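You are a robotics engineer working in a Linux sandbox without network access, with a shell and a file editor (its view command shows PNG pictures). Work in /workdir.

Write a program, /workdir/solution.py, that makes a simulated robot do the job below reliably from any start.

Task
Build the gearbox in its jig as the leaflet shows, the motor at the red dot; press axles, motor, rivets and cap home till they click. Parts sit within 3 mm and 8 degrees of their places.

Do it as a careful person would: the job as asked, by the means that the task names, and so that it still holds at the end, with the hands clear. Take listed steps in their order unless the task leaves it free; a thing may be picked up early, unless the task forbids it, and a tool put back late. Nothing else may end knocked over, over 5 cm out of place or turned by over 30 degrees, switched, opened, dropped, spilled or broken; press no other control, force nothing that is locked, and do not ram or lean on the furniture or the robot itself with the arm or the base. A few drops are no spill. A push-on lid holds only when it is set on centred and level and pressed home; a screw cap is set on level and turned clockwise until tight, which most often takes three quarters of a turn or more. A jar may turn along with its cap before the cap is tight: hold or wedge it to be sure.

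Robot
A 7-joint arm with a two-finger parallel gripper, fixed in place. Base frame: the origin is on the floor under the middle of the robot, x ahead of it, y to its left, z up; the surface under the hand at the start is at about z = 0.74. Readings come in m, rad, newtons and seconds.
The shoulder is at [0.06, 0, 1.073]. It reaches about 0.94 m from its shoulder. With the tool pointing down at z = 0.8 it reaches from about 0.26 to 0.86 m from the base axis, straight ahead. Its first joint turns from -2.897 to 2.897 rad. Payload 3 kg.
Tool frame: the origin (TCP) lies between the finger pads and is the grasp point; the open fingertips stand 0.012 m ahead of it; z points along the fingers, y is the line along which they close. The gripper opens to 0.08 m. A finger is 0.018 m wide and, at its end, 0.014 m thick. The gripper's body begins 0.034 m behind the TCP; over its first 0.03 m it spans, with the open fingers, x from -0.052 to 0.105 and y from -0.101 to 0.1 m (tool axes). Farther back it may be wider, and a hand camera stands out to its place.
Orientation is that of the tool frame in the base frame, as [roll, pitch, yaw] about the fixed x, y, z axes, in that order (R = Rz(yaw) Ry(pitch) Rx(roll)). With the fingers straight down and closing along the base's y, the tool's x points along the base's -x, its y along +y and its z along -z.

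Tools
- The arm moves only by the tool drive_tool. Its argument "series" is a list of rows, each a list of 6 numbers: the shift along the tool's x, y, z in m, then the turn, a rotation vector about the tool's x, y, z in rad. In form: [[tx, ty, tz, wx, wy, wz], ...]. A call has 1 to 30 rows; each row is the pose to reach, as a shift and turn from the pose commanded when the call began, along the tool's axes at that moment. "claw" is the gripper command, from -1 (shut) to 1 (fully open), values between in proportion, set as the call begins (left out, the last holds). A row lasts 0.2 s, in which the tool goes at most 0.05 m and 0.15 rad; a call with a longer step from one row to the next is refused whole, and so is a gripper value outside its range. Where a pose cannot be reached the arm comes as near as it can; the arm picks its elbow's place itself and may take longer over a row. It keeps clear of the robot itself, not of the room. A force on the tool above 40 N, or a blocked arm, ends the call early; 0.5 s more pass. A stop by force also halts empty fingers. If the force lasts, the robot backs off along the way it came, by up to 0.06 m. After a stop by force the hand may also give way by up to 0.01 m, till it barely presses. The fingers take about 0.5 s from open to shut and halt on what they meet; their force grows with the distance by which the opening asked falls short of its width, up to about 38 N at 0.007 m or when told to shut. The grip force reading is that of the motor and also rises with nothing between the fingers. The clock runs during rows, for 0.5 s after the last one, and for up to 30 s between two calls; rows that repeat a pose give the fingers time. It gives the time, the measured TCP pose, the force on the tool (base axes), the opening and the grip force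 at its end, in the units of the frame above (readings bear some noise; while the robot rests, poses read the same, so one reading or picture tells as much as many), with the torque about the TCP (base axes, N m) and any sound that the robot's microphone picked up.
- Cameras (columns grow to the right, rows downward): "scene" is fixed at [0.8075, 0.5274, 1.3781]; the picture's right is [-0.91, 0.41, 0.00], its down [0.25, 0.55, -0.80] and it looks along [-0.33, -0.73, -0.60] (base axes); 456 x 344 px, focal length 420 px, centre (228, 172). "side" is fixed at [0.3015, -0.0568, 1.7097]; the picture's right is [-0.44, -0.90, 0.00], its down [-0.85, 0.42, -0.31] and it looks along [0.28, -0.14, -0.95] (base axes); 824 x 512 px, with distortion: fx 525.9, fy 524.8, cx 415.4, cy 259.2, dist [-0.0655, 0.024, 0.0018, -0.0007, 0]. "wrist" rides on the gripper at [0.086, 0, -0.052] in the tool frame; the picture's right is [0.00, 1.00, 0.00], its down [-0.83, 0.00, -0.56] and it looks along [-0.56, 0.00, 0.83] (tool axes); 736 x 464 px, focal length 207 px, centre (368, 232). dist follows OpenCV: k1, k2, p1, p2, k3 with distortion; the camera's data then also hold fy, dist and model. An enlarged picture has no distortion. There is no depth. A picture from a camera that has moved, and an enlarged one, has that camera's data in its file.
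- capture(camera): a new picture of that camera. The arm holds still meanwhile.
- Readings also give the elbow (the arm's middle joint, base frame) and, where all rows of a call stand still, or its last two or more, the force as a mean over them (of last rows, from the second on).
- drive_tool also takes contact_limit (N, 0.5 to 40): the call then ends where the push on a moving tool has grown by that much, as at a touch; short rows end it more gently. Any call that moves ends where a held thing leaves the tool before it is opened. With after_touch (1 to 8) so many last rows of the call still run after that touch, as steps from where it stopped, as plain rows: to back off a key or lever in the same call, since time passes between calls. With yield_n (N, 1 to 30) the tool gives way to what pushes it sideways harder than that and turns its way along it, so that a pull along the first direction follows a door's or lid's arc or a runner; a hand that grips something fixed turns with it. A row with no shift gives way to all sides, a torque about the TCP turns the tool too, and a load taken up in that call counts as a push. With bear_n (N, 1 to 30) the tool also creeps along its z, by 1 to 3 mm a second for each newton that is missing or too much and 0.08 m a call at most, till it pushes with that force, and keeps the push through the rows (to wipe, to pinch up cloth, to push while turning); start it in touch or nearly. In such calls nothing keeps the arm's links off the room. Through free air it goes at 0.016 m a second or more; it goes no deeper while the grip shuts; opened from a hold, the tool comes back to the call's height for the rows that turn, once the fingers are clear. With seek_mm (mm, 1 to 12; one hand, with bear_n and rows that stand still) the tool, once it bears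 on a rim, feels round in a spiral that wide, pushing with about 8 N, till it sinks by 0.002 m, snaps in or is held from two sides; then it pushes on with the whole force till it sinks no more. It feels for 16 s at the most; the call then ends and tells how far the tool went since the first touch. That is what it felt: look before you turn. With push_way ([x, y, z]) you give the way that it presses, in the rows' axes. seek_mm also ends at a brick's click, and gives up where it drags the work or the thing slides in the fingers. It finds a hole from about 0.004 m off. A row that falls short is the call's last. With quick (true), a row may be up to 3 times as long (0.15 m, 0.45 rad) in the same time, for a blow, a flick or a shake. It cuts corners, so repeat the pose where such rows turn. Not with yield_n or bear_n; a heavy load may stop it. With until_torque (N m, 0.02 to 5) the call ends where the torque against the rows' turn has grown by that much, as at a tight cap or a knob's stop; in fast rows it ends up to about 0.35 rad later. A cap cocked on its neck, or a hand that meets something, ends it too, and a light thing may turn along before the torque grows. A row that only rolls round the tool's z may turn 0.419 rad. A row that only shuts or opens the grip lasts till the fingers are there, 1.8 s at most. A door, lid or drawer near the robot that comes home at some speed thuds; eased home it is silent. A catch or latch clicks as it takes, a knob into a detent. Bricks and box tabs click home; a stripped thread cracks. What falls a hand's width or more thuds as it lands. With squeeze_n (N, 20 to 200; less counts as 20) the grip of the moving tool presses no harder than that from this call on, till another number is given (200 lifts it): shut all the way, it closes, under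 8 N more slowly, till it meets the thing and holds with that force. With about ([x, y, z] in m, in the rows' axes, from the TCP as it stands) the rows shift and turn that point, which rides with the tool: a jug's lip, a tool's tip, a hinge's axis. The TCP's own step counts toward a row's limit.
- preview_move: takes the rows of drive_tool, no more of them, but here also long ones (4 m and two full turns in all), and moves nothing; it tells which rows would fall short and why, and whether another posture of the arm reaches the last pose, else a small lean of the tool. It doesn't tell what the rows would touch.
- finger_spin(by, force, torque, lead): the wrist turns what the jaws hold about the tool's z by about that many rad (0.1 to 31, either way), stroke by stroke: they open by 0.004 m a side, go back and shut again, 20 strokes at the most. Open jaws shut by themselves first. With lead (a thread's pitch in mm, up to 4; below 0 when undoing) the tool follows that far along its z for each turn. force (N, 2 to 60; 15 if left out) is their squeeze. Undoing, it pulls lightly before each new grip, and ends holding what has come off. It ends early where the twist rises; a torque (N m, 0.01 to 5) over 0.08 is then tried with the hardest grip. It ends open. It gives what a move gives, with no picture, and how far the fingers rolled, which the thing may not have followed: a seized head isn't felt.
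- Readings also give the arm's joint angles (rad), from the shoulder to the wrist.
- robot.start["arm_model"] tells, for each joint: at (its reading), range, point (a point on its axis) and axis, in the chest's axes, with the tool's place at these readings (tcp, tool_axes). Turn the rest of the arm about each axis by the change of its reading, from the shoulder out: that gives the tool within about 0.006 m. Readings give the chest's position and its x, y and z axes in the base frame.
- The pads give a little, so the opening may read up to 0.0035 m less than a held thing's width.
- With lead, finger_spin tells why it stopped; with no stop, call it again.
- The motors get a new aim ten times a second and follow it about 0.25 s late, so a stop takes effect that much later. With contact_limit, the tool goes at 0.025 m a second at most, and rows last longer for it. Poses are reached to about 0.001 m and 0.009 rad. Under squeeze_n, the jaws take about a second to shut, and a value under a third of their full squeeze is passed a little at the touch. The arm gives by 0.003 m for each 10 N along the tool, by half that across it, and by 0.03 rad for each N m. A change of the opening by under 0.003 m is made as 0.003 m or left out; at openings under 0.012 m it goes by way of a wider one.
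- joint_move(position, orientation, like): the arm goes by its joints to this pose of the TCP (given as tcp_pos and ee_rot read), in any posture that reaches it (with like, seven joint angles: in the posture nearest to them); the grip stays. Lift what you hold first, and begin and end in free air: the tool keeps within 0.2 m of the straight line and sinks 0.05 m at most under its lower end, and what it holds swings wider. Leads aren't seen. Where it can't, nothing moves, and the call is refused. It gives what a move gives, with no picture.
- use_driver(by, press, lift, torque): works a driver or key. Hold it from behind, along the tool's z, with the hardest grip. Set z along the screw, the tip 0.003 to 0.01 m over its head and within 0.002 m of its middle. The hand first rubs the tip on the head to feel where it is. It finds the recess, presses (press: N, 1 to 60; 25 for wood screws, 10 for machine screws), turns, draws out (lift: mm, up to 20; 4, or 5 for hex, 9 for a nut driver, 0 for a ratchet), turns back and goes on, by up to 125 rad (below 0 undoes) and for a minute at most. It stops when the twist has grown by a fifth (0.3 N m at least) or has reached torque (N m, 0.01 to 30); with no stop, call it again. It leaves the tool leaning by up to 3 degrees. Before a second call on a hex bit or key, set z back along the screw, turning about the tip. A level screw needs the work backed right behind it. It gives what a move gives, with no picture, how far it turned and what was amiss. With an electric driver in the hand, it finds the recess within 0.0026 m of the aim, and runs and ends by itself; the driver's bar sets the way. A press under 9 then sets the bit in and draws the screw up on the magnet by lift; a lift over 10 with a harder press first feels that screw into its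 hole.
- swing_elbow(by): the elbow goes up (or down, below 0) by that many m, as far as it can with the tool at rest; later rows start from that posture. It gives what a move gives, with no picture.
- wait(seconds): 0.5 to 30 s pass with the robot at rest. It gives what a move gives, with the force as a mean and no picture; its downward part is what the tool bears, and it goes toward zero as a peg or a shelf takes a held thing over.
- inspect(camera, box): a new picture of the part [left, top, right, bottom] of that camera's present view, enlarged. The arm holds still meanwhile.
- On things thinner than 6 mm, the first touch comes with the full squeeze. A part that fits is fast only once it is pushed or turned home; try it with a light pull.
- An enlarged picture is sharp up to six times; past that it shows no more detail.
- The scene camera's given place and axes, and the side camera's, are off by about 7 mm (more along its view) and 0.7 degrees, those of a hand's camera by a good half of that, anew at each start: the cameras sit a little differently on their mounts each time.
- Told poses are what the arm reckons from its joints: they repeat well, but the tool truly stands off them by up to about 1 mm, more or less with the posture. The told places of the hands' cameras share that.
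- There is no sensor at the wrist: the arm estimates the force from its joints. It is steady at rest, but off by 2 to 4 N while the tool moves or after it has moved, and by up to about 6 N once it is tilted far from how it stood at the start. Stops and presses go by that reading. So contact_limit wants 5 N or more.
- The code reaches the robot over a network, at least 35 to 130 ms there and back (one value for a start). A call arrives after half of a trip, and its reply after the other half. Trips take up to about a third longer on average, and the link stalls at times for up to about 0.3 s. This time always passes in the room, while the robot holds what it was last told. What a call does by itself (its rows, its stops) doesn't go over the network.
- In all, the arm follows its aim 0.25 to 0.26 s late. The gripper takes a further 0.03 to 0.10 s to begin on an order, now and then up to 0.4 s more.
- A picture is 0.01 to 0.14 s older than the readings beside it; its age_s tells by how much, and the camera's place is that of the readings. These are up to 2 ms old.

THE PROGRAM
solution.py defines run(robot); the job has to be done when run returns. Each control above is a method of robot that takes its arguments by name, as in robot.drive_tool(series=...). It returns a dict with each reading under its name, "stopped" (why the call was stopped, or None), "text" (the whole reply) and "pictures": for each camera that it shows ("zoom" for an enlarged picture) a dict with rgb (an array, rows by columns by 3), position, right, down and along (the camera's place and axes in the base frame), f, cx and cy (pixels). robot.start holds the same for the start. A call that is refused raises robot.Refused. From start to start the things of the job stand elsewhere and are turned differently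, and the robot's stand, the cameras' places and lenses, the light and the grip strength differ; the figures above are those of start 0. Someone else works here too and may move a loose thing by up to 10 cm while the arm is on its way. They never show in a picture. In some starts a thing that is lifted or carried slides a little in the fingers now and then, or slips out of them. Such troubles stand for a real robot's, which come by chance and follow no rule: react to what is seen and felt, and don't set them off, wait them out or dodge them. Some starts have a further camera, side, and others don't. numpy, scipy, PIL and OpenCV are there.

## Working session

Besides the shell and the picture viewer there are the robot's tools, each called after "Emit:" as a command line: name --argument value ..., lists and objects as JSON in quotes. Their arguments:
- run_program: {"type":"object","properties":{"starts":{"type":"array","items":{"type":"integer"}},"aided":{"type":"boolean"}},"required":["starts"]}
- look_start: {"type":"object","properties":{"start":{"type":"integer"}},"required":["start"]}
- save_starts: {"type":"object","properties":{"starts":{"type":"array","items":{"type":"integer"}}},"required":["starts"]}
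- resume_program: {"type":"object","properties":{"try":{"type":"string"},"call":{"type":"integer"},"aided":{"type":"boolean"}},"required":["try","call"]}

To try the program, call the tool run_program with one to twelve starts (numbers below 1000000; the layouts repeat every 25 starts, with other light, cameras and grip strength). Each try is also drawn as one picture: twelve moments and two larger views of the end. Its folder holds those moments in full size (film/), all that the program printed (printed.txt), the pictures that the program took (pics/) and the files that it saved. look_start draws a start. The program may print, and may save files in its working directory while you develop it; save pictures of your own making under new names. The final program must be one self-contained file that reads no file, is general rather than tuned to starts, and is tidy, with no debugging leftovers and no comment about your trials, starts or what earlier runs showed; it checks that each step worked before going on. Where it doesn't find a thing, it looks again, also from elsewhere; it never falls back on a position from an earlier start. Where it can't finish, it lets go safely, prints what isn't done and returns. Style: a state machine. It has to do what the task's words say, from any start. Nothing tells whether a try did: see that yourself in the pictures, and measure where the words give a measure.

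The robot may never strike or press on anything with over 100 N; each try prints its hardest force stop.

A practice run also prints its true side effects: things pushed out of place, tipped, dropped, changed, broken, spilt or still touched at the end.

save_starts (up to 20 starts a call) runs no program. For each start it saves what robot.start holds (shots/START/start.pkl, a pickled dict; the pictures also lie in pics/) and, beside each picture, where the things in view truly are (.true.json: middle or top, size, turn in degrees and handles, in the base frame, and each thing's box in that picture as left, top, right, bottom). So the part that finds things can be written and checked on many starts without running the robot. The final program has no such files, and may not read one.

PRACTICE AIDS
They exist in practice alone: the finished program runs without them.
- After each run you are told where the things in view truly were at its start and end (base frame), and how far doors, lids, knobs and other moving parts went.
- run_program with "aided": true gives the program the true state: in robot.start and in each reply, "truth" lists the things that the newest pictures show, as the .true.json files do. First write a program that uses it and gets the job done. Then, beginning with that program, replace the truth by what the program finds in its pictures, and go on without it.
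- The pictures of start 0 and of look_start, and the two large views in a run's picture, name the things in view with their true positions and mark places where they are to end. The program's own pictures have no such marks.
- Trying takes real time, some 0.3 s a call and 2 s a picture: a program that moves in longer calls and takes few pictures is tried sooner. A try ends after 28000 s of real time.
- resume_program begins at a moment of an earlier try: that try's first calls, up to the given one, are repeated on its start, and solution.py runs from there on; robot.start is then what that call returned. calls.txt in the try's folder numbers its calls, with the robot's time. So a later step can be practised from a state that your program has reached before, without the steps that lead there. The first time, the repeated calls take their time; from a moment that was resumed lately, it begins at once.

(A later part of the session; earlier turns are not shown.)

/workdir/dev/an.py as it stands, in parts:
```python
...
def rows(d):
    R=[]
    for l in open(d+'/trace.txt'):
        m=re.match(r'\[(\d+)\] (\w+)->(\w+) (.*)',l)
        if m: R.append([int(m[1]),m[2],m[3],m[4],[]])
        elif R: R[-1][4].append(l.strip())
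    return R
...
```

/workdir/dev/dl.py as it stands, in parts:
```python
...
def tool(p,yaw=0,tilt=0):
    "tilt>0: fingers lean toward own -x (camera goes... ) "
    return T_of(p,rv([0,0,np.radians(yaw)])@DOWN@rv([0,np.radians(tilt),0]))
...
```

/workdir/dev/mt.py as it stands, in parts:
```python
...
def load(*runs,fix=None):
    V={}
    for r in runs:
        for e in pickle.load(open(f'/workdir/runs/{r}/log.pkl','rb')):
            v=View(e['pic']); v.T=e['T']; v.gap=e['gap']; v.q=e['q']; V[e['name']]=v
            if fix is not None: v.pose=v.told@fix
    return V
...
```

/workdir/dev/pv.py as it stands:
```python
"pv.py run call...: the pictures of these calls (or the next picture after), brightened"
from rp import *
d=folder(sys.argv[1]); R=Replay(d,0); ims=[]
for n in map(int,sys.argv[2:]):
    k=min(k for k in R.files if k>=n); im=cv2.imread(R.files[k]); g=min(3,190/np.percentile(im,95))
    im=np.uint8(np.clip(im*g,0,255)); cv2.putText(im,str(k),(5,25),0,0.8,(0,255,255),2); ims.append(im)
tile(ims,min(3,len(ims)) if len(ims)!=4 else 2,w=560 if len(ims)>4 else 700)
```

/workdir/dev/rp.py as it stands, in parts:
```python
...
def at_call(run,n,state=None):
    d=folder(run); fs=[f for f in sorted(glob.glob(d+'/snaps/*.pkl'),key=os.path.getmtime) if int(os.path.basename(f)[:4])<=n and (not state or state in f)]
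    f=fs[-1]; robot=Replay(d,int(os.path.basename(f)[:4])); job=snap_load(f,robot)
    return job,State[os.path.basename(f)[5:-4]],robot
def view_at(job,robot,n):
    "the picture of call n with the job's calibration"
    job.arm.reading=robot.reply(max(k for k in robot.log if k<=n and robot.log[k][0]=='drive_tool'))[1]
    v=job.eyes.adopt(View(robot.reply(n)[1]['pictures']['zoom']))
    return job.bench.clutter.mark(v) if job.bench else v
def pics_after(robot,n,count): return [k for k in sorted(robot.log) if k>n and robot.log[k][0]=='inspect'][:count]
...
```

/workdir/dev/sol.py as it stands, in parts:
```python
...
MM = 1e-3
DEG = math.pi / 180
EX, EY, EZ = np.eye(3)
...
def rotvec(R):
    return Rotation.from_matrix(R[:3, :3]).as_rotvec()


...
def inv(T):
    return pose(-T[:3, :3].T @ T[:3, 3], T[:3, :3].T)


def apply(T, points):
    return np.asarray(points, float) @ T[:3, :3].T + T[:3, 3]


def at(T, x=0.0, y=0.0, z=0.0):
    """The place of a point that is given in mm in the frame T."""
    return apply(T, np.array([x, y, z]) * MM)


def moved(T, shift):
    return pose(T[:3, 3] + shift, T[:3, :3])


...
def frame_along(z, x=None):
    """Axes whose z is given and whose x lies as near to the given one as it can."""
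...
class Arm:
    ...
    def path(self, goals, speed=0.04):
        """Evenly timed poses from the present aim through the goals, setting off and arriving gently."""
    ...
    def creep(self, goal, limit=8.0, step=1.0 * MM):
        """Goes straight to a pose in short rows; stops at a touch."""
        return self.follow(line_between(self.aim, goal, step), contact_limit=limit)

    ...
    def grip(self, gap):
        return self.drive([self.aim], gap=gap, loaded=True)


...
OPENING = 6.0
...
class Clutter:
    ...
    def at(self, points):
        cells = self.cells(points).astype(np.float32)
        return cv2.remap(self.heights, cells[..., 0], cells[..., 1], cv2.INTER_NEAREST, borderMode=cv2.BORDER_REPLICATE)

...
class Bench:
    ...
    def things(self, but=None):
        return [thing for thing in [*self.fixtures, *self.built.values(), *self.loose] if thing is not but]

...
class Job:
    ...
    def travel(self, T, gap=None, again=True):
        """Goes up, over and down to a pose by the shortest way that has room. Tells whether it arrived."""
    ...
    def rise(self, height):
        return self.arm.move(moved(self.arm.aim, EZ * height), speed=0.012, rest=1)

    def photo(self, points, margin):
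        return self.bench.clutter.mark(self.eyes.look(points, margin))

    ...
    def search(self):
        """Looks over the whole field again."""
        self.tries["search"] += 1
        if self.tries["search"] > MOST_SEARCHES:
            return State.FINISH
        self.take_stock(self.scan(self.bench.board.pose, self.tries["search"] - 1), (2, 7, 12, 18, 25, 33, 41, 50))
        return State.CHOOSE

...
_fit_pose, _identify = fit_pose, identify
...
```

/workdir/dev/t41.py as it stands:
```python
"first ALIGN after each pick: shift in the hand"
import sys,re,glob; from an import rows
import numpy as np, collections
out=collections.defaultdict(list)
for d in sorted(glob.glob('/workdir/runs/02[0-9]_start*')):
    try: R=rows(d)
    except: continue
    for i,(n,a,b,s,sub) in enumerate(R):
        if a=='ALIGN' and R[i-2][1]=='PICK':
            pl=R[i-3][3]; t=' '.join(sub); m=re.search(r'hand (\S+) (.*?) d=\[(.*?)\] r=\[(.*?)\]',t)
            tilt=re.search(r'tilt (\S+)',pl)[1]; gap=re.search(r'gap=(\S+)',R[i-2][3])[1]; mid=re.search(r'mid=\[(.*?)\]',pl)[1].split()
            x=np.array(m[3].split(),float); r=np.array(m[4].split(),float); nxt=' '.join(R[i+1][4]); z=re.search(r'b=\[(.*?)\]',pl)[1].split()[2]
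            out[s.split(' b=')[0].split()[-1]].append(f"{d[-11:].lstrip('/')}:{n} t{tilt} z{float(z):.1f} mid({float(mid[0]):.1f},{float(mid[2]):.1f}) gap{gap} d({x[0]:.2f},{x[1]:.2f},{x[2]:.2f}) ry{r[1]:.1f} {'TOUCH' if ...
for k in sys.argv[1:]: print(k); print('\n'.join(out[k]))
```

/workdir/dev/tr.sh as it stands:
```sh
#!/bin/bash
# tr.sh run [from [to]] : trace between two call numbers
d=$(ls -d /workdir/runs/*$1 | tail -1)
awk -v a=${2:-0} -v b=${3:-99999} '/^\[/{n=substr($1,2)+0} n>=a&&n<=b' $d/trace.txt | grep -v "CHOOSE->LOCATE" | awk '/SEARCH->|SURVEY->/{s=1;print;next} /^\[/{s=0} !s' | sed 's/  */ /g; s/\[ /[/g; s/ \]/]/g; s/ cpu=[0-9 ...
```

```bash
cd /workdir/dev; python t41.py gear roller cap | cut -c1-100 | awk 'NR%2==1'; python t41.py axle motor rivet | cut -c1-100 | awk 'NR%3==1'
```

```text
gear
020_start0:181 t0->0 z18.6 mid(0.0,12.1) gap9.9 d(0.02,-0.02,0.02) ry0.1  
020_start0:219 t0->0 z22.2 mid(0.0,10.5) gap7.1 d(-0.66,0.09,-0.37) ry0.2  
020_start11:174 t0->0 z18.3 mid(0.0,12.1) gap9.3 d(0.39,-0.02,0.10) ry0.3  
020_start11:212 t0->0 z22.8 mid(0.0,10.5) gap7.2 d(-0.33,-0.00,-0.20) ry0.1  
020_start2:161 t0->0 z17.8 mid(-0.0,12.1) gap9.8 d(-0.41,-0.06,-0.14) ry-0.5  
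020_start2:199 t0->0 z22.7 mid(0.0,10.5) gap7.0 d(-1.15,-0.03,-0.41) ry-0.0  
020_start5:200 t0->0 z18.2 mid(0.0,12.1) gap9.5 d(-0.34,0.01,-0.13) ry-2.6  
020_start5:238 t12->12 z22.8 mid(1.4,10.1) gap7.3 d(0.75,0.06,2.61) ry0.6  
020_start8:165 t0->0 z18.0 mid(0.0,12.1) gap9.9 d(0.47,0.03,0.13) ry-0.0  
020_start8:203 t0->0 z22.7 mid(0.0,10.5) gap7.0 d(-0.05,0.07,-0.05) ry0.4  
021_start1:182 t0->0 z18.6 mid(-1.5,12.1) gap9.7 d(0.21,0.08,0.06) ry-0.1  
021_start1:223 t8->8 z30.8 mid(0.7,11.7) gap7.0 d(-0.09,-0.07,-0.14) ry0.4  
021_start10:329 t0->0 z18.2 mid(-1.5,12.1) gap9.9 d(-0.15,-0.05,-0.11) ry0.0  
021_start10:370 t0->0 z22.8 mid(0.0,10.5) gap7.2 d(-0.27,0.00,-0.13) ry-0.1  
021_start4:182 t0->0 z17.7 mid(-3.0,12.1) gap9.5 d(-0.86,0.11,-0.30) ry1.4  
021_start4:220 t4->4 z17.9 mid(2.6,12.5) gap9.9 d(-0.57,0.01,-0.22) ry-4.5  
021_start6:165 t0->0 z17.9 mid(0.0,12.1) gap9.2 d(0.77,-0.06,0.23) ry0.3  
021_start6:206 t0->0 z17.6 mid(0.0,12.1) gap9.7 d(0.48,0.06,0.10) ry-0.1  
021_start7:144 t0->0 z17.9 mid(0.0,12.1) gap9.7 d(0.15,-0.02,0.03) ry-0.1  
021_start7:182 t0->0 z18.4 mid(0.0,12.1) gap9.7 d(-0.05,-0.03,-0.05) ry0.1  
021_start8:172 t0->0 z17.8 mid(-0.0,12.1) gap9.6 d(0.60,-0.01,1.49) ry0.4  
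021_start8:210 t0->0 z18.1 mid(0.0,12.1) gap9.9 d(-0.31,0.00,-0.23) ry0.3  
021_start9:236 t0->0 z18.2 mid(-0.0,12.1) gap9.5 d(-0.86,0.06,-0.39) ry0.1  
021_start9:274 t0->0 z18.6 mid(0.0,12.1) gap9.7 d(-0.96,0.07,-0.39) ry0.2  
roller
020_start2:596 t4->4 z6.0 mid(0.8,7.4) gap21.1 d(-1.24,-0.07,-0.48) ry0.1  
cap
020_start2:615 t25->25 z5.1 mid(5.4,9.6) gap12.6 d(1.29,0.10,-1.55) ry11.7  
axle
020_start0:114 t0->0 z22.9 mid(0.0,15.5) gap2.0 d(0.12,0.02,0.01) ry0.1 TOUCH 
020_start1:78 t0->0 z22.5 mid(-0.0,15.5) gap2.3 d(0.20,-0.03,0.04) ry0.1 TOUCH 
020_start11:77 t0->0 z22.2 mid(0.0,15.5) gap1.8 d(0.11,0.00,-0.02) ry0.2 TOUCH 
020_start2:52 t0->0 z22.6 mid(-0.0,17.5) gap1.9 d(-0.51,-0.07,-0.20) ry-0.6 TOUCH 
020_start2:120 t0->0 z23.2 mid(0.0,17.5) gap1.9 d(-0.13,-0.07,-0.05) ry-0.2 TOUCH 
020_start5:137 t0->0 z22.7 mid(0.0,15.5) gap2.1 d(-0.51,0.06,-0.18) ry-0.2  
020_start8:80 t0->0 z22.8 mid(0.0,15.5) gap2.2 d(0.15,-0.00,0.03) ry0.5  
021_start1:60 t0->0 z23.1 mid(0.0,17.5) gap2.0 d(0.21,0.01,0.08) ry0.0 TOUCH 
021_start1:138 t0->0 z22.7 mid(-0.0,17.5) gap2.3 d(0.13,-0.01,0.02) ry-0.0 TOUCH 
021_start10:211 t0->0 z22.3 mid(0.0,15.5) gap2.3 d(0.23,-0.06,0.03) ry0.5 TOUCH 
021_start12:63 t0->0 z21.9 mid(-0.0,17.5) gap1.9 d(-0.11,0.08,-0.10) ry0.2  
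021_start3:170 t0->0 z22.6 mid(-0.0,15.5) gap2.2 d(-0.40,-0.07,-0.16) ry-0.3  
021_start4:102 t0->0 z22.4 mid(0.0,15.5) gap2.0 d(-0.29,-0.01,-0.13) ry0.1 TOUCH 
021_start6:63 t0->0 z22.4 mid(-0.0,17.5) gap1.7 d(0.17,-0.02,0.05) ry-0.1 TOUCH 
021_start6:140 t0->0 z22.3 mid(-0.0,17.5) gap2.0 d(0.17,-0.04,0.05) ry0.1 TOUCH 
021_start7:100 t0->0 z22.6 mid(-0.0,15.5) gap2.2 d(0.12,-0.00,0.03) ry0.1  
021_start8:106 t0->0 z23.1 mid(0.0,15.5) gap2.2 d(0.34,0.00,0.13) ry0.3  
021_start9:136 t0->0 z23.1 mid(-0.0,17.5) gap1.6 d(0.38,0.12,0.14) ry-0.4 TOUCH 
021_start9:211 t0->0 z22.6 mid(-0.0,17.5) gap1.9 d(0.07,0.06,0.00) ry-0.2 TOUCH 
020_start11:245 t30->59 z8.2 mid(-11.5,16.3) gap18.3 d(-0.47,-0.01,-0.80) ry-1.6 TOUCH 
020_start5:271 t48->41 z7.7 mid(-0.5,11.6) gap18.9 d(-0.40,-0.02,-1.27) ry3.2  
021_start10:404 t48->42 z7.9 mid(3.4,16.1) gap18.6 d(0.83,-0.08,1.05) ry-0.2  
021_start4:292 t0->0 z26.6 mid(-0.0,20.0) gap18.4 d(-0.97,-0.05,-0.25) ry0.2  
021_start7:339 t30->58 z7.9 mid(-12.9,16.9) gap18.5 d(0.04,0.01,-0.02) ry-0.7  
021_start9:343 t0->0 z26.3 mid(-0.0,20.0) gap18.6 d(-0.56,-0.21,-0.17) ry0.1 TOUCH 
020_start0:412 t0->6 z16.6 mid(-2.0,14.4) gap8.8 d(0.54,0.27,-1.33) ry1.9  
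020_start0:550 t48->40 z4.8 mid(-1.0,15.1) gap8.2 d(-0.32,0.16,-0.22) ry1.2  
020_start2:467 t48->40 z4.9 mid(-1.0,15.1) gap8.3 d(-0.51,-0.04,-1.18) ry-1.1  
020_start5:452 t50->40 z5.0 mid(-2.1,14.0) gap8.8 d(-0.42,0.06,-1.78) ry-2.8 TOUCH 
021_start10:818 t52->37 z5.3 mid(-2.3,14.2) gap8.7 d(0.82,0.04,1.21) ry-0.3 TOUCH 
021_start10:938 t50->36 z11.3 mid(-2.2,14.1) gap8.7 d(0.37,0.07,0.79) ry0.5 TOUCH 
```

```bash
cd /workdir; python - <<'E'
import json
d=json.load(open('shots/4/pics/000_scene.true.json'))
print({k:v for k,v in d.items() if k!='things'})
for t in d['things'][:40]: print(str(t)[:230])
E
cat dev/exp.py | head -40; cat build.py
```

```text
{'time_s': 0.0}
{'name': 'grey gear case', 'centre': [0.337, 0.323, 0.757], 'size': [0.136, 0.054, 0.034], 'yaw': 146.0, 'tilt': 0, 'foot_top_z': [0.74, 0.774], 'box': [284, 262, 323, 317]}
{'name': 'white gear', 'centre': [0.656, 0.511, 0.758], 'size': [0.035, 0.035, 0.008], 'yaw': -45.0, 'tilt': 0, 'foot_top_z': [0.754, 0.761], 'box': [174, 177, 190, 190]}
{'name': 'white gear', 'centre': [0.691, 0.476, 0.758], 'size': [0.035, 0.035, 0.008], 'yaw': -45.0, 'tilt': 0, 'foot_top_z': [0.754, 0.761], 'box': [186, 164, 201, 176]}
{'name': 'white gear', 'centre': [0.727, 0.44, 0.758], 'size': [0.035, 0.035, 0.008], 'yaw': -45.0, 'tilt': 0, 'foot_top_z': [0.754, 0.761], 'box': [196, 151, 211, 163]}
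{'name': 'orange output gear', 'centre': [0.796, 0.328, 0.762], 'size': [0.035, 0.035, 0.033], 'yaw': 87.0, 'tilt': 0, 'foot_top_z': [0.746, 0.779], 'box': [231, 124, 245, 138]}
{'name': 'long red sleeve', 'centre': [0.535, 0.553, 0.748], 'size': [0.009, 0.009, 0.016], 'yaw': 19.0, 'tilt': 0, 'foot_top_z': [0.74, 0.756], 'box': [172, 225, 177, 232]}
{'name': 'middle yellow sleeve', 'centre': [0.803, 0.189, 0.746], 'size': [0.009, 0.009, 0.012], 'yaw': -141.0, 'tilt': 0, 'foot_top_z': [0.74, 0.752]}
{'name': 'blue top plate', 'centre': [0.649, 0.152, 0.75], 'size': [0.136, 0.054, 0.003], 'yaw': -41.0, 'tilt': 0, 'foot_top_z': [0.749, 0.752], 'box': [301, 137, 330, 178]}
{'name': 'black feed roller', 'centre': [0.816, 0.398, 0.751], 'size': [0.021, 0.021, 0.012], 'yaw': 86.0, 'tilt': 33, 'foot_top_z': [0.738, 0.764], 'box': [206, 128, 216, 137]}
{'name': 'small motor', 'centre': [0.555, 0.381, 0.748], 'size': [0.015, 0.02, 0.032], 'yaw': 83.0, 'tilt': 90, 'foot_top_z': [0.74, 0.755], 'box': [239, 200, 253, 210]}
{'name': 'black push rivet', 'centre': [0.841, 0.256, 0.745], 'size': [0.01, 0.01, 0.016], 'yaw': 148.0, 'tilt': 90, 'foot_top_z': [0.74, 0.75]}
{'name': 'black push rivet', 'centre': [0.874, 0.267, 0.745], 'size': [0.01, 0.01, 0.016], 'yaw': 89.0, 'tilt': 90, 'foot_top_z': [0.74, 0.75]}
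{'name': 'black push rivet', 'centre': [0.544, 0.506, 0.745], 'size': [0.01, 0.01, 0.016], 'yaw': -168.0, 'tilt': 90, 'foot_top_z': [0.74, 0.75]}
{'name': 'black push rivet', 'centre': [0.774, 0.444, 0.746], 'size': [0.01, 0.01, 0.016], 'yaw': 46.0, 'tilt': 103, 'foot_top_z': [0.74, 0.753]}
{'name': 'green shaft cap', 'centre': [0.579, 0.309, 0.744], 'size': [0.014, 0.014, 0.009], 'yaw': -35.0, 'tilt': 0, 'foot_top_z': [0.74, 0.749], 'box': [268, 189, 274, 195]}
"exp.py snapshot file : solution.py = program + harness + the experiment(job, arm, robot) in file"
import sys,subprocess
subprocess.run(['python','/workdir/build.py'])
s=open('/workdir/dev/sol.py').read()+open(sys.argv[2]).read()+f'''
def run(robot):
    robot = Recorder(robot, int(os.path.basename({sys.argv[1]!r})[:4])); job = snap_load({sys.argv[1]!r}, robot)
    try: experiment(job, job.arm, robot)
    except Exception: print(traceback.format_exc()[-700:])
    open('trace.txt', 'w').write('\\n'.join(_LOG) + '\\n'); pickle.dump(robot.log, open('log.pkl', 'wb'))
def P(arm, *a): r = arm.reading; print(*a, np.array(r['tcp_pos']) * 1000, np.array(r['force']), np.array(r['ft_torque']), r.get('heard') or '', str(r['stopped'] or '')[:30])
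'''
open('/workdir/solution.py','w').write(s)
"""build.py            -> dev/sol.py only (src + harness)
build.py dev [NAME=value ...] -> also solution.py with the harness ; build.py final -> solution.py without it"""
import glob,sys,re
src=''.join(open(f).read() for f in sorted(glob.glob('/workdir/src/*.py')))
har=open('/workdir/dev/harness.py').read()
open('/workdir/dev/sol.py','w').write(src+har)
if len(sys.argv)>1:
    for a in sys.argv[2:]:
        k,v=a.split('=',1); har=re.sub(rf'^{k} = .*$',f'{k} = {v if v.isdigit() else repr(v)}',har,flags=re.M)
    open('/workdir/solution.py','w').write(src+(har if sys.argv[1]=='dev' else ''))
```

```bash
cd /workdir; cat > dev/x3.py <<'E'
def experiment(job, arm, robot):
    part, move = job.part, job.move; kind = part.kind
    job.travel(moved(move.tool, EZ * 0.03), (move.width + OPENING) * MM)
    def shot(label, T):
        view = job.photo(apply(T, kind.shape.corners), 5 * MM)
        ax = frame_along(-EZ, view.tool[:3, 0]); out = []
        for spread in ((2, 2, 0.01, .3, .3, 1), (0.01, 2, 2, .3, .3, 1), (2, 2, 2, 2, 2, 1)):
            R, met = _fit_pose([view], kind, T, spread, (1.2, 0.8, 0.5, 0.35, 0.25, 0.15), axes=ax)
            out.append(f"{met:.2f} {ax.T @ (at(R, z=8) - at(T, z=8)) / MM}")
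        print(label, np.array(arm.reading['tcp_pos']) * 1000, 'gap %.1f' % (arm.gap / MM), ' | '.join(out))
        robot.inspect(camera='scene', box=[174 - 38, 228 - 29, 174 + 38, 228 + 29])
    shot('above', move.part)
    arm.move(moved(move.tool, EZ * 0.01), speed=0.01); arm.creep(move.tool, step=2 * MM); robot.wait(seconds=0.5)
    shot('down', move.part)
    arm.grip(0.0); held = inv(arm.pose) @ move.part
    shot('grip', move.part)
    job.rise(2 * MM); shot('2mm', arm.pose @ held)
    job.rise(30 * MM); shot('30mm', arm.pose @ held)
    arm.move(moved(arm.aim, EZ * 0.03), rest=2); shot('60mm', arm.pose @ held)
    arm.reading = robot.wait(seconds=8); shot('wait', arm.pose @ held)
E
python dev/exp.py /workdir/runs/021_start4/snaps/0317_PICK.pkl dev/x3.py
```

```text
(no output)
```

Emit:
resume_program --try "021_start4" --call 317

```text
start 4: the program ran to its end; ended at 584 s after 23 calls; force stops 0; side effects: wj sleeve0 is still touched; picture: runs/022_start4/film.png
truly, at the start (base frame, m): grey gear case middle [0.337, 0.323, 0.757], turned 146.0 degrees; white gear middle [0.656, 0.511, 0.758], turned -45.0 degrees; white gear middle [0.691, 0.476, 0.758], turned -45.0 degrees; white gear middle [0.727, 0.44, 0.758], turned -45.0 degrees; orange output gear middle [0.796, 0.328, 0.762], turned 87.0 degrees; long red sleeve middle [0.535, 0.553, 0.748], turned 19.0 degrees; middle yellow sleeve middle [0.803, 0.189, 0.746], turned -141.0 degrees; blue top plate middle [0.649, 0.152, 0.75], turned -41.0 degrees; black feed roller middle [0.816, 0.398, 0.751], turned 86.0 degrees; small motor middle [0.555, 0.381, 0.748], turned 83.0 degrees; black push rivet middle [0.841, 0.256, 0.745], turned 148.0 degrees; black push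 rivet middle [0.874, 0.267, 0.745], turned 89.0 degrees; black push rivet middle [0.544, 0.506, 0.745], turned -168.0 degrees; black push rivet middle [0.774, 0.444, 0.746], turned 46.0 degrees; green shaft cap middle [0.579, 0.309, 0.744], turned -35.0 degrees
truly, at the end (base frame, m): grey gear case middle [0.44, 0.507, 0.765], turned -45.0 degrees; white gear middle [0.419, 0.528, 0.762], turned -17.0 degrees; white gear middle [0.436, 0.511, 0.766], turned 16.0 degrees; white gear middle [0.453, 0.494, 0.77], turned -16.0 degrees; orange output gear middle [0.47, 0.477, 0.786], turned 102.0 degrees; long red sleeve middle [0.535, 0.553, 0.811], turned 25.0 degrees; middle yellow sleeve middle [0.803, 0.189, 0.746], turned -141.0 degrees; short blue sleeve middle [0.593, 0.537, 0.744], turned 48.0 degrees; blue top plate middle [0.649, 0.152, 0.75], turned -41.0 degrees; black feed roller middle [0.816, 0.398, 0.751], turned 85.0 degrees; steel axle middle [0.419, 0.528, 0.769], turned -41.0 degrees; steel axle middle [0.436, 0.511, 0.769], turned 15.0 degrees; steel axle middle [0.453, 0.494, 0.769], turned 15.0 degrees; small motor middle [0.402, 0.544, 0.772], turned -45.0 degrees; black push rivet middle [0.841, 0.256, 0.745], turned 148.0 degrees; black push rivet middle [0.874, 0.267, 0.745], turned 89.0 degrees
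above [534.4 552.5 786.6] gap 15.3 0.94 [-0.07 -0.01 -0.  ] | 0.94 [ 0.   -0.01 -0.07] | 0.94 [ 0.52  0.01 -0.59]
down [534.1 553.3 756.4] gap 15.3 0.95 [-0.03 -0.13 -0.  ] | 0.94 [ 0.   -0.13 -0.02] | 0.95 [ 0.36 -0.11 -0.27]
grip [534.2 553.3 756.6] gap 8.5 0.93 [-1.71 -0.08 -0.  ] | 0.93 [ 0.   -0.01 -1.14] | 0.95 [ 0.39 -0.03 -1.39]
2mm [534.4 553.5 758.8] gap 8.5 0.94 [-2.06 -0.09 -0.  ] | 0.94 [ 0.   -0.01 -1.38] | 0.95 [ 0.43 -0.02 -1.65]
30mm [534.4 553.1 788.7] gap 8.5 0.92 [-1.69  0.16 -0.  ] | 0.92 [ 0.    0.23 -1.13] | 0.94 [ 0.44  0.22 -1.41]
60mm [534.1 553.3 818.6] gap 8.5 0.94 [-1.23  0.2  -0.  ] | 0.94 [ 0.    0.25 -0.82] | 0.96 [ 0.5   0.25 -1.14]
wait [534.1 553.3 818.6] gap 8.5 0.95 [-1.25  0.09 -0.  ] | 0.95 [ 0.    0.14 -0.84] | 0.96 [ 0.48  0.13 -1.14]
```

```bash
cd /workdir; cat > dev/t42.py <<'E'
"free in-hand fits at the first ALIGN after each pick, and free fits just before the pick"
from rp import *
from an import rows
import re,collections
out=collections.defaultdict(list)
for d in sorted(glob.glob('/workdir/runs/021_start*')):
    if not os.path.exists(d+'/log.pkl'): continue
    R=rows(d)
    for i,(n,a,b,s,sub) in enumerate(R):
        if a=='ALIGN' and R[i-2][1]=='PICK' and any(k in s.split(' b=')[0] for k in sys.argv[1:]):
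            job,st,robot=at_call(d.split('/')[-1],n,'ALIGN'); kind=job.part.kind; rd=job.arm.reading
            v=view_at(job,robot,n+2); T=v.tool@job.held; ax=frame_along(-EZ,v.tool[:3,0]); z=kind.height/2
            F,met=sol._fit_pose([v],kind,T,(2,1,2,1,3,1),(1.2,0.8,0.5,0.35,0.25,0.15),axes=ax); e=ax.T@(at(F,z=z)-at(T,z=z))/MM
            npick=R[i-2][0]; j2,_,r2=at_call(d.split('/')[-1],npick,'PICK'); k=pics_after(r2,npick,1)[0]; v=view_at(j2,r2,k); ax=frame_along(-EZ,v.tool[:3,0])
            so=[t.solid for t in j2.bench.things(j2.part)]
            T0,_=sol._fit_pose([v],kind,j2.move.part,(0.8,0.8,0.15,0.3,0.3,1),(1.2,0.8,0.5,0.35,0.25),so)
            F0,met0=sol._fit_pose([v],kind,T0,(2,1,2,1,3,1),(0.5,0.35,0.25,0.15),so,axes=ax); e0=ax.T@(at(F0,z=z)-at(T0,z=z))/MM
            print(f"{d[-7:]}:{n} {kind.name:13} {re.search(r'tilt (\S+)',R[i-3][3])[1]:7} before {met0:.2f} ({e0[0]:5.2f},{e0[2]:5.2f}) hand {met:.2f} ({e[0]:5.2f},{e[2]:5.2f}) ry {(ax.T@rotvec(F@inv(T)))[1]/DEG:4.1f}", 'TOUCH' if 'the force on' in ' '.join(R[i+1][4]) else '', 'POP' if 'pop' in ' '.join(R[i+1][4]) else '')
E
cd dev; python t42.py sleeve gear roller cap 2>&1 | sort -k2,3 -s
```

```text
start10:494 blue sleeve   0->0    before 0.93 ( 0.19,-0.22) hand 0.93 ( 1.20,-1.84) ry  0.2  
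_start9:439 blue sleeve   0->0    before 0.91 ( 0.29,-0.29) hand 0.97 ( 0.23,-1.94) ry -0.0  
start10:1005 cap           4->4    before 0.84 (-0.36, 0.31) hand 0.94 (-0.36,-0.20) ry  0.3  
_start1:223 output gear   8->8    before 0.76 ( 0.14,-0.17) hand 0.79 ( 0.59,-0.48) ry  0.2  
start10:370 output gear   0->0    before 0.79 (-0.25, 0.24) hand 0.74 ( 0.05,-0.37) ry  0.0  
_start4:242 output gear   8->8    before 0.80 ( 0.13,-0.17) hand 0.77 ( 0.22,-0.31) ry  0.7  
_start6:225 output gear   0->0    before 0.76 ( 0.05,-0.08) hand 0.74 (-0.01, 0.16) ry -0.3  
_start7:230 output gear   4->4    before 0.80 ( 0.00,-0.07) hand 0.73 (-0.08,-0.11) ry -0.5  
_start8:229 output gear   0->0    before 0.77 (-0.22, 0.15) hand 0.73 ( 0.28,-0.09) ry  1.0  
_start9:293 output gear   0->0    before 0.77 (-0.15, 0.09) hand 0.71 (-0.42,-0.74) ry  0.4  
start10:456 red sleeve    0->0    before 0.96 (-0.10, 0.10) hand 0.96 ( 0.56,-1.12) ry  0.3  
_start4:324 red sleeve    0->0    before 0.93 ( 0.48,-0.47) hand 0.95 (-0.48,-1.35) ry -0.0 TOUCH POP
_start6:327 red sleeve    0->0    before 0.88 (-0.34, 0.25) hand 0.90 ( 0.62,-1.71) ry -1.2 TOUCH POP
_start7:419 red sleeve    48->41  before 0.97 ( 0.03,-0.11) hand 0.21 ( 2.73, 0.59) ry -0.7 TOUCH 
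_start7:467 red sleeve    4->4    before 0.89 (-0.38, 0.31) hand 0.95 ( 0.65,-0.10) ry  0.7  
_start8:389 red sleeve    50->40  before 0.89 (-0.01,-0.24) hand 0.26 (-2.15, 2.04) ry -4.8  
_start9:378 red sleeve    0->0    before 0.75 ( 0.29,-0.23) hand 0.96 (-0.09,-1.22) ry -0.1  
start10:986 roller        0->0    before 0.80 ( 0.48,-0.54) hand 0.75 ( 0.83,-0.66) ry  0.1  
_start1:163 white gear    0->0    before 0.89 (-0.10, 0.10) hand 0.87 (-0.11,-0.25) ry -1.3  
_start1:182 white gear    0->0    before 0.92 (-0.20, 0.19) hand 0.89 ( 0.35,-0.04) ry  0.1  
_start1:201 white gear    4->4    before 0.88 (-0.11, 0.10) hand 0.88 ( 0.41,-0.18) ry -0.8 TOUCH 
start10:283 white gear    0->0    before 0.95 (-0.03, 0.03) hand 0.88 ( 0.31,-0.23) ry -0.0 TOUCH 
start10:329 white gear    0->0    before 0.94 ( 0.08,-0.09) hand 0.88 ( 0.37,-0.53) ry  0.1  
start10:348 white gear    4->4    before 0.92 (-0.02, 0.02) hand 0.89 ( 0.44,-0.40) ry -1.6 TOUCH 
_start3:218 white gear    0->0    before 0.92 ( 0.20,-0.19) hand 0.87 (-0.09,-0.45) ry  0.4  POP
_start4:182 white gear    0->0    before 0.89 ( 0.44,-0.42) hand 0.88 (-0.82,-0.33) ry  1.4  
_start4:201 white gear    0->0    before 0.91 ( 0.40,-0.39) hand 0.87 ( 0.22,-0.15) ry  0.4  
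_start4:220 white gear    4->4    before 0.89 ( 0.03,-0.03) hand 0.87 (-0.27,-0.45) ry -4.0  
_start6:165 white gear    0->0    before 0.92 ( 0.19,-0.20) hand 0.87 ( 0.93, 0.12) ry  0.1  
_start6:184 white gear    0->0    before 0.94 ( 0.28,-0.30) hand 0.90 ( 0.41, 0.25) ry -0.5 TOUCH 
_start6:206 white gear    0->0    before 0.93 ( 0.46,-0.48) hand 0.88 ( 0.83,-0.17) ry  0.7  
_start7:144 white gear    0->0    before 0.93 ( 0.24,-0.26) hand 0.84 ( 0.26,-0.06) ry -0.1  
_start7:163 white gear    0->0    before 0.92 ( 0.48,-0.53) hand 0.86 ( 1.02,-0.38) ry -0.8  
_start7:182 white gear    0->0    before 0.93 (-0.02, 0.02) hand 0.85 ( 0.20,-0.24) ry -0.3  
_start8:172 white gear    0->0    before 0.91 ( 0.51,-0.50) hand 0.83 ( 0.95, 1.25) ry -0.1  
_start8:191 white gear    0->0    before 0.93 ( 0.35,-0.35) hand 0.87 ( 0.72,-0.22) ry -1.4  
_start8:210 white gear    0->0    before 0.91 ( 0.31,-0.31) hand 0.87 ( 0.52,-0.81) ry  0.0  
_start9:236 white gear    0->0    before 0.92 ( 0.14,-0.14) hand 0.86 (-0.03,-1.02) ry  0.2  
_start9:255 white gear    0->0    before 0.91 ( 0.02,-0.02) hand 0.85 ( 0.08, 0.29) ry  0.6  
_start9:274 white gear    0->0    before 0.92 (-0.34, 0.35) hand 0.84 (-0.36,-0.83) ry  0.5  
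start10:475 yellow sleeve 0->0    before 0.93 ( 0.26,-0.28) hand 0.86 ( 0.60,-0.94) ry -1.1  
_start7:487 yellow sleeve 12->12  before 0.89 ( 0.28,-0.21) hand 0.96 ( 1.06,-1.78) ry -0.0  POP
_start7:558 yellow sleeve 0->0    before 0.93 (-0.15, 0.16) hand 0.87 (-0.20,-1.19) ry  0.9  
_start9:402 yellow sleeve 52->52  before 0.91 (-0.04,-0.73) hand 0.89 ( 0.20,-1.51) ry  0.6  
```

```bash
cd /workdir/dev; python fv.py 021_start6 472:LOCATE 352:LOCATE | cut -c1-200; cp ../m.png ../m2.png; python fv.py 021_start4 420:LOCATE 440:LOCATE | cut -c1-200
```

```text
[472] LOCATE->PLAN axle b=[-427.095 -179.742    5.448] t90 q3=-0.00 cpu=1.3 t=886
    identify axle score=0.54 d=[ 2.232 -0.106 -0.206] tilt=90
[352] LOCATE->SEARCH axle b=[-304.877 -100.158   28.332] t0 seat[0. 0. 0.] q3=-0.82 cpu=1.9 t=626
    register met=0.77 d=[ 0.218 -1.183  0.34 ] r=0.07
    identify axle score=0.45 d=[-0.034  0.047 -0.079] tilt=0
[420] LOCATE->PLAN axle b=[-423.67  -182.669    9.465] t84 q3=0.59 cpu=1.3 t=791
    identify axle score=0.53 d=[ 0.815 -0.713  2.649] tilt=84
[440] LOCATE->PLAN axle b=[-428.986 -182.425    9.334] t93 q3=0.58 cpu=1.3 t=830
    identify axle score=0.52 d=[-1.255 -0.452  1.255] tilt=93
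```

View /workdir/m2.png

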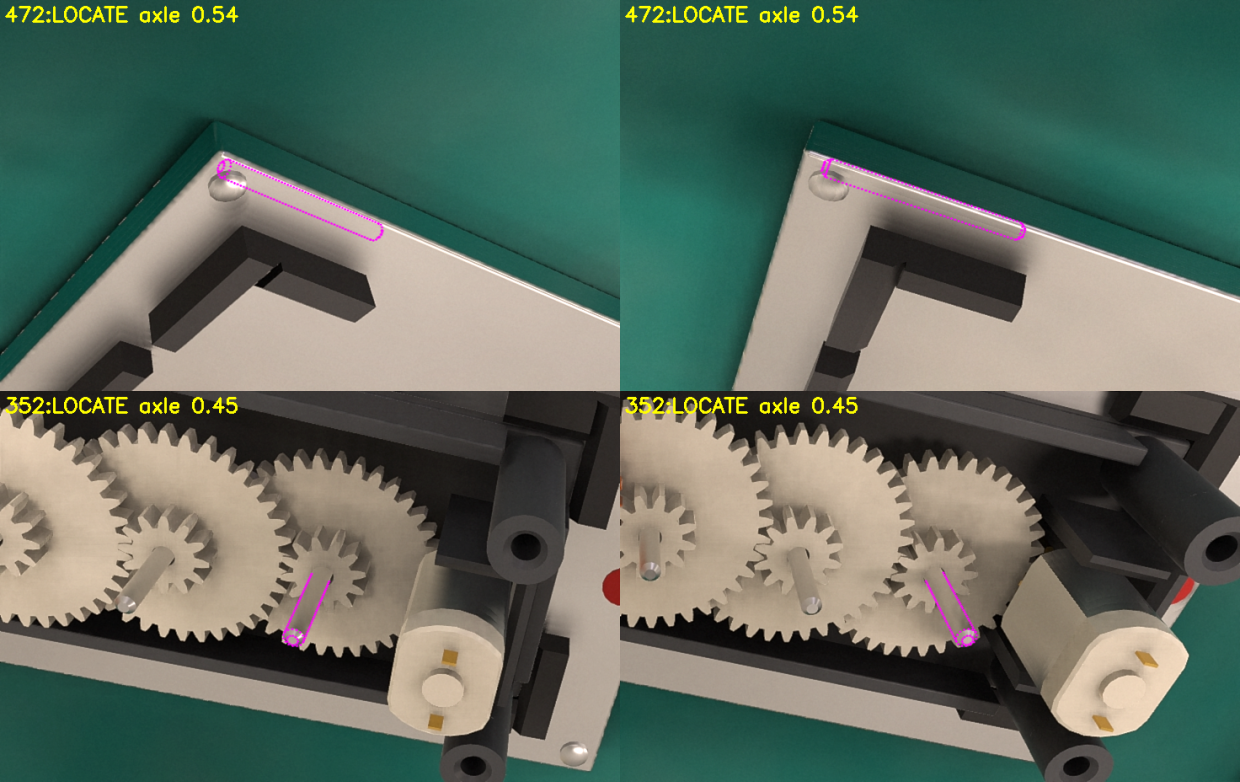

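```bash
cd /workdir; dev/tr.sh 021_start7 408 434; dev/tr.sh 021_start8 378 412 | cut -c1-170; cd dev; python pv.py 021_start7 414 421 429 >/dev/null; cp ../m.png ../m2.png;  python pv.py 021_start8 384 391 394 397 408 > /dev/null; python - <<'E'
import cv2,numpy as np
a=cv2.imread('/workdir/m2.png'); b=cv2.imread('/workdir/m.png'); w=max(a.shape[1],b.shape[1])
cv2.imwrite('/workdir/m.png',np.vstack([cv2.copyMakeBorder(x,0,0,0,w-x.shape[1],0) for x in (a,b)]))
E
```

```text
[408] LOCATE->PLAN red sleeve b=[-476.23 -271.94 4.8] t89 t=798
 identify red sleeve score=0.91 d=[2.62 0.28 -1.52] tilt=89
[412] PLAN->PICK red sleeve b=[-476.23 -271.94 4.8] t89 goal=seat cost=5.8 w=9.6 rough=False tilt 48->41 lift=4.0 mid=[-3.27 0. 13.09] t=798
[412] PICK->CARRY red sleeve b=[-476.23 -271.94 4.8] t89 gap=8.5 t=811
 fit red sleeve met=0.98 d=[-0.6 0.16 0.] r=[0.24 0.14 0.54]
[418] CARRY->ALIGN red sleeve b=[-476.23 -271.94 4.8] t89 t=818
[419] ALIGN->INSERT red sleeve b=[-304.75 -100.08 62.62] t0 seat[0.42 29.13 0.17] t=821
 register met=0.57 d=[1.66 0.92 -1.84] r=-0.26
 hand 0.18 0.25 0.26 0.33 0.59 0.29 0.29 0.29 0.41 0.33 0.29 0.33 0.67 0.29 0.33 0.39 0.42 0.33 0.35 0.37 0.67 0.30 0.35 0.42 0.43 0.33 0.31 0.36 0.47 0.33 0.37 0.44 0.44 0.33 0.29 0.36 0.45 0.61 0.59
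[422] INSERT->ALIGN red sleeve b=[-304.75 -100.08 62.62] t0 seat[0.42 29.13 0.17] t=830
 #423 ['contact_limit=7'] row 14: the force on the tool p=[619. 66.8 801.9] F=[1. -1. -0.] 
 #424 [] p=[617.4 67.2 801.6] F=[1. -1. 6.] 
 #425 [] p=[618. 67.2 801.5] F=[1. -1. 9.] 
[427] ALIGN->INSERT red sleeve b=[-304.15 -101.61 58.48] t0 seat[1.73 25. 0.03] t=833
 register met=0.68 d=[1.88 -0.96 -1.55] r=0.10
 hand 0.30 0.44 0.55 0.60 0.66 0.35 0.59 0.48 0.61 0.42 0.54 0.68 0.69 0.51 0.65 0.64 0.69 0.45 0.48 0.59 0.71 0.50 0.66 0.65 0.70 0.44 0.46 0.51 0.62 0.50 0.66 0.55 0.53 0.49 0.45 0.47 0.62 0.55 0.56
[430] INSERT->RELEASE red sleeve b=[-304.15 -101.61 58.48] t0 seat[1.73 25. 0.03] t=836
[431] RELEASE->CHECK red sleeve b=[-304.76 -100.64 37.92] t0 seat[0.59 4.44 0.07] t=840
[433] CHECK->LOCATE red sleeve b=[-304.76 -100.64 37.92] t0 seat[0.59 4.44 0.07] t=840
 register met=0.70 d=[1.71 -1.52 -1.68] r=0.13
 fit red sleeve met=0.00 d=[0. 0. 0.] r=[0. 0. 0.]
 fit red sleeve met=0.00 d=[0. 0. 0.] r=[0. 0. 0.]
 fit red sleeve met=0.00 d=[0. 0. 0.] r=[0. 0. 0.]
[378] LOCATE->PLAN red sleeve b=[76.69 -283.4 5.02] t90 t=699
 identify red sleeve score=0.88 d=[-0.34 1.15 -1.05] tilt=90
[382] PLAN->PICK red sleeve b=[76.69 -283.4 5.02] t90 goal=seat cost=6.0 w=9.6 rough=False tilt 50->40 lift=4.0 mid=[-3.51 0. 13.23] t=699
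[382] PICK->CARRY red sleeve b=[76.69 -283.4 5.02] t90 gap=8.6 t=713
 fit red sleeve met=0.94 d=[-2.24 -0.16 -0.01] r=[0.36 -0.21 0.01]
[388] CARRY->ALIGN red sleeve b=[76.69 -283.4 5.02] t90 t=718
[389] ALIGN->CARRY red sleeve b=[-310.96 -111.73 61.22] t9 seat[0.71 27.64 9.05] t=718
 register met=0.73 d=[1.81 -0.05 -0.63] r=-0.02
 hand 0.04 0.28 0.23 0.25 0.16 0.22 0.22 0.22 0.15 0.63 0.64 0.36 0.45 0.21 0.21 0.23 0.17 0.10 0.63 0.63 0.61 0.19 0.21 0.23 0.19 0.09 0.62 0.61 0.46 0.19 0.22 0.22 0.18
[391] CARRY->ALIGN red sleeve b=[-310.96 -111.73 61.22] t9 seat[0.71 27.64 9.05] t=722
[392] ALIGN->CARRY red sleeve b=[-309.44 -112.32 63.43] t9 seat[1.08 29.85 8.8] t=722
 register met=0.73 d=[1.91 0.33 -0.86] r=-0.03
 hand 0.31 0.43 0.47 0.55 0.52 0.62 0.51 0.60 0.47 0.54 0.49 0.51 0.47 0.64 0.60 0.63 0.59 0.63 0.52 0.52 0.47 0.69 0.59 0.61 0.40 0.62 0.59 0.52 0.59 0.64 0.52 0.49 0.41
[394] CARRY->ALIGN red sleeve b=[-309.44 -112.32 63.43] t9 seat[1.08 29.85 8.8] t=726
[395] ALIGN->CARRY red sleeve b=[-309.05 -113.74 68.11] t11 seat[2.44 34.52 10.88] t=726
 register met=0.70 d=[2.21 0.61 -0.89] r=-0.05
 hand 0.63 0.76 0.64 0.57 0.58 0.76 0.58 0.67 0.66 0.91 0.48 0.53 0.53 0.75 0.60 0.67 0.67 0.88 0.49 0.47 0.52 0.64 0.63 0.66 0.67 0.78 0.45 0.51 0.52 0.58 0.63 0.57 0.58
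[397] CARRY->ALIGN red sleeve b=[-309.05 -113.74 68.11] t11 seat[2.44 34.52 10.88] t=732
[398] ALIGN->INSERT red sleeve b=[-309.77 -113.67 63.93] t0 seat[2.11 30.35 0.05] t=734
 register met=0.69 d=[1.21 -0.17 -0.71] r=-0.02
 hand 0.74 0.92 0.40 0.37 0.34 0.25 0.25 0.73 d=[0.43 -0.12 -0.32] r=[0.05 0.02 -0.03]
[401] INSERT->ALIGN red sleeve b=[-309.77 -113.67 63.93] t0 seat[2.11 30.35 0.05] t=743
 #402 ['contact_limit=7'] row 12: the force on the tool p=[616.1 121.2 796.] F=[-1. -2. 2.] 
 #403 [] p=[615.3 121.4 796.] F=[0. -0. 8.] 
 #404 [] p=[615.6 121.2 795.9] F=[-0. -0. 10.] 
[406] ALIGN->INSERT red sleeve b=[-311.68 -112.17 57.7] t0 seat[1.53 24.12 0.06] t=745
 register met=0.36 d=[1.44 -1. -3.51] r=-0.63
 hand 0.70 0.91 0.91 0.34 0.47 0.33 0.70 0.69 d=[-0.15 0.26 -0.14] r=[-0.21 0.17 0.12]
[409] INSERT->RELEASE red sleeve b=[-311.68 -112.17 57.7] t0 seat[1.53 24.12 0.06] t=766
 #410 ['contact_limit=7'] row 9: the force on the tool pop p=[614.2 121.5 800.9] F=[-0. -1. 2.] 
 #412 [] p=[613.2 121.7 799.] F=[1. 0. 7.] 
 #413 [] p=[613.6 122. 797.8] F=[1. 1. 9.] 
 #415 ['contact_limit=7'] row 5: the force on the tool p=[614.1 122. 797.3] F=[-0. -1. 2.] 
 #417 [] p=[613.4 121.6 794.9] F=[-0. -1. 7.] 
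 #418 [] p=[613.2 121.8 794.] F=[1. -1. 8.] 
 #420 ['contact_limit=7'] row 5: the force on the tool p=[613.9 121.5 792.3] F=[0. -1. 0.] 
```

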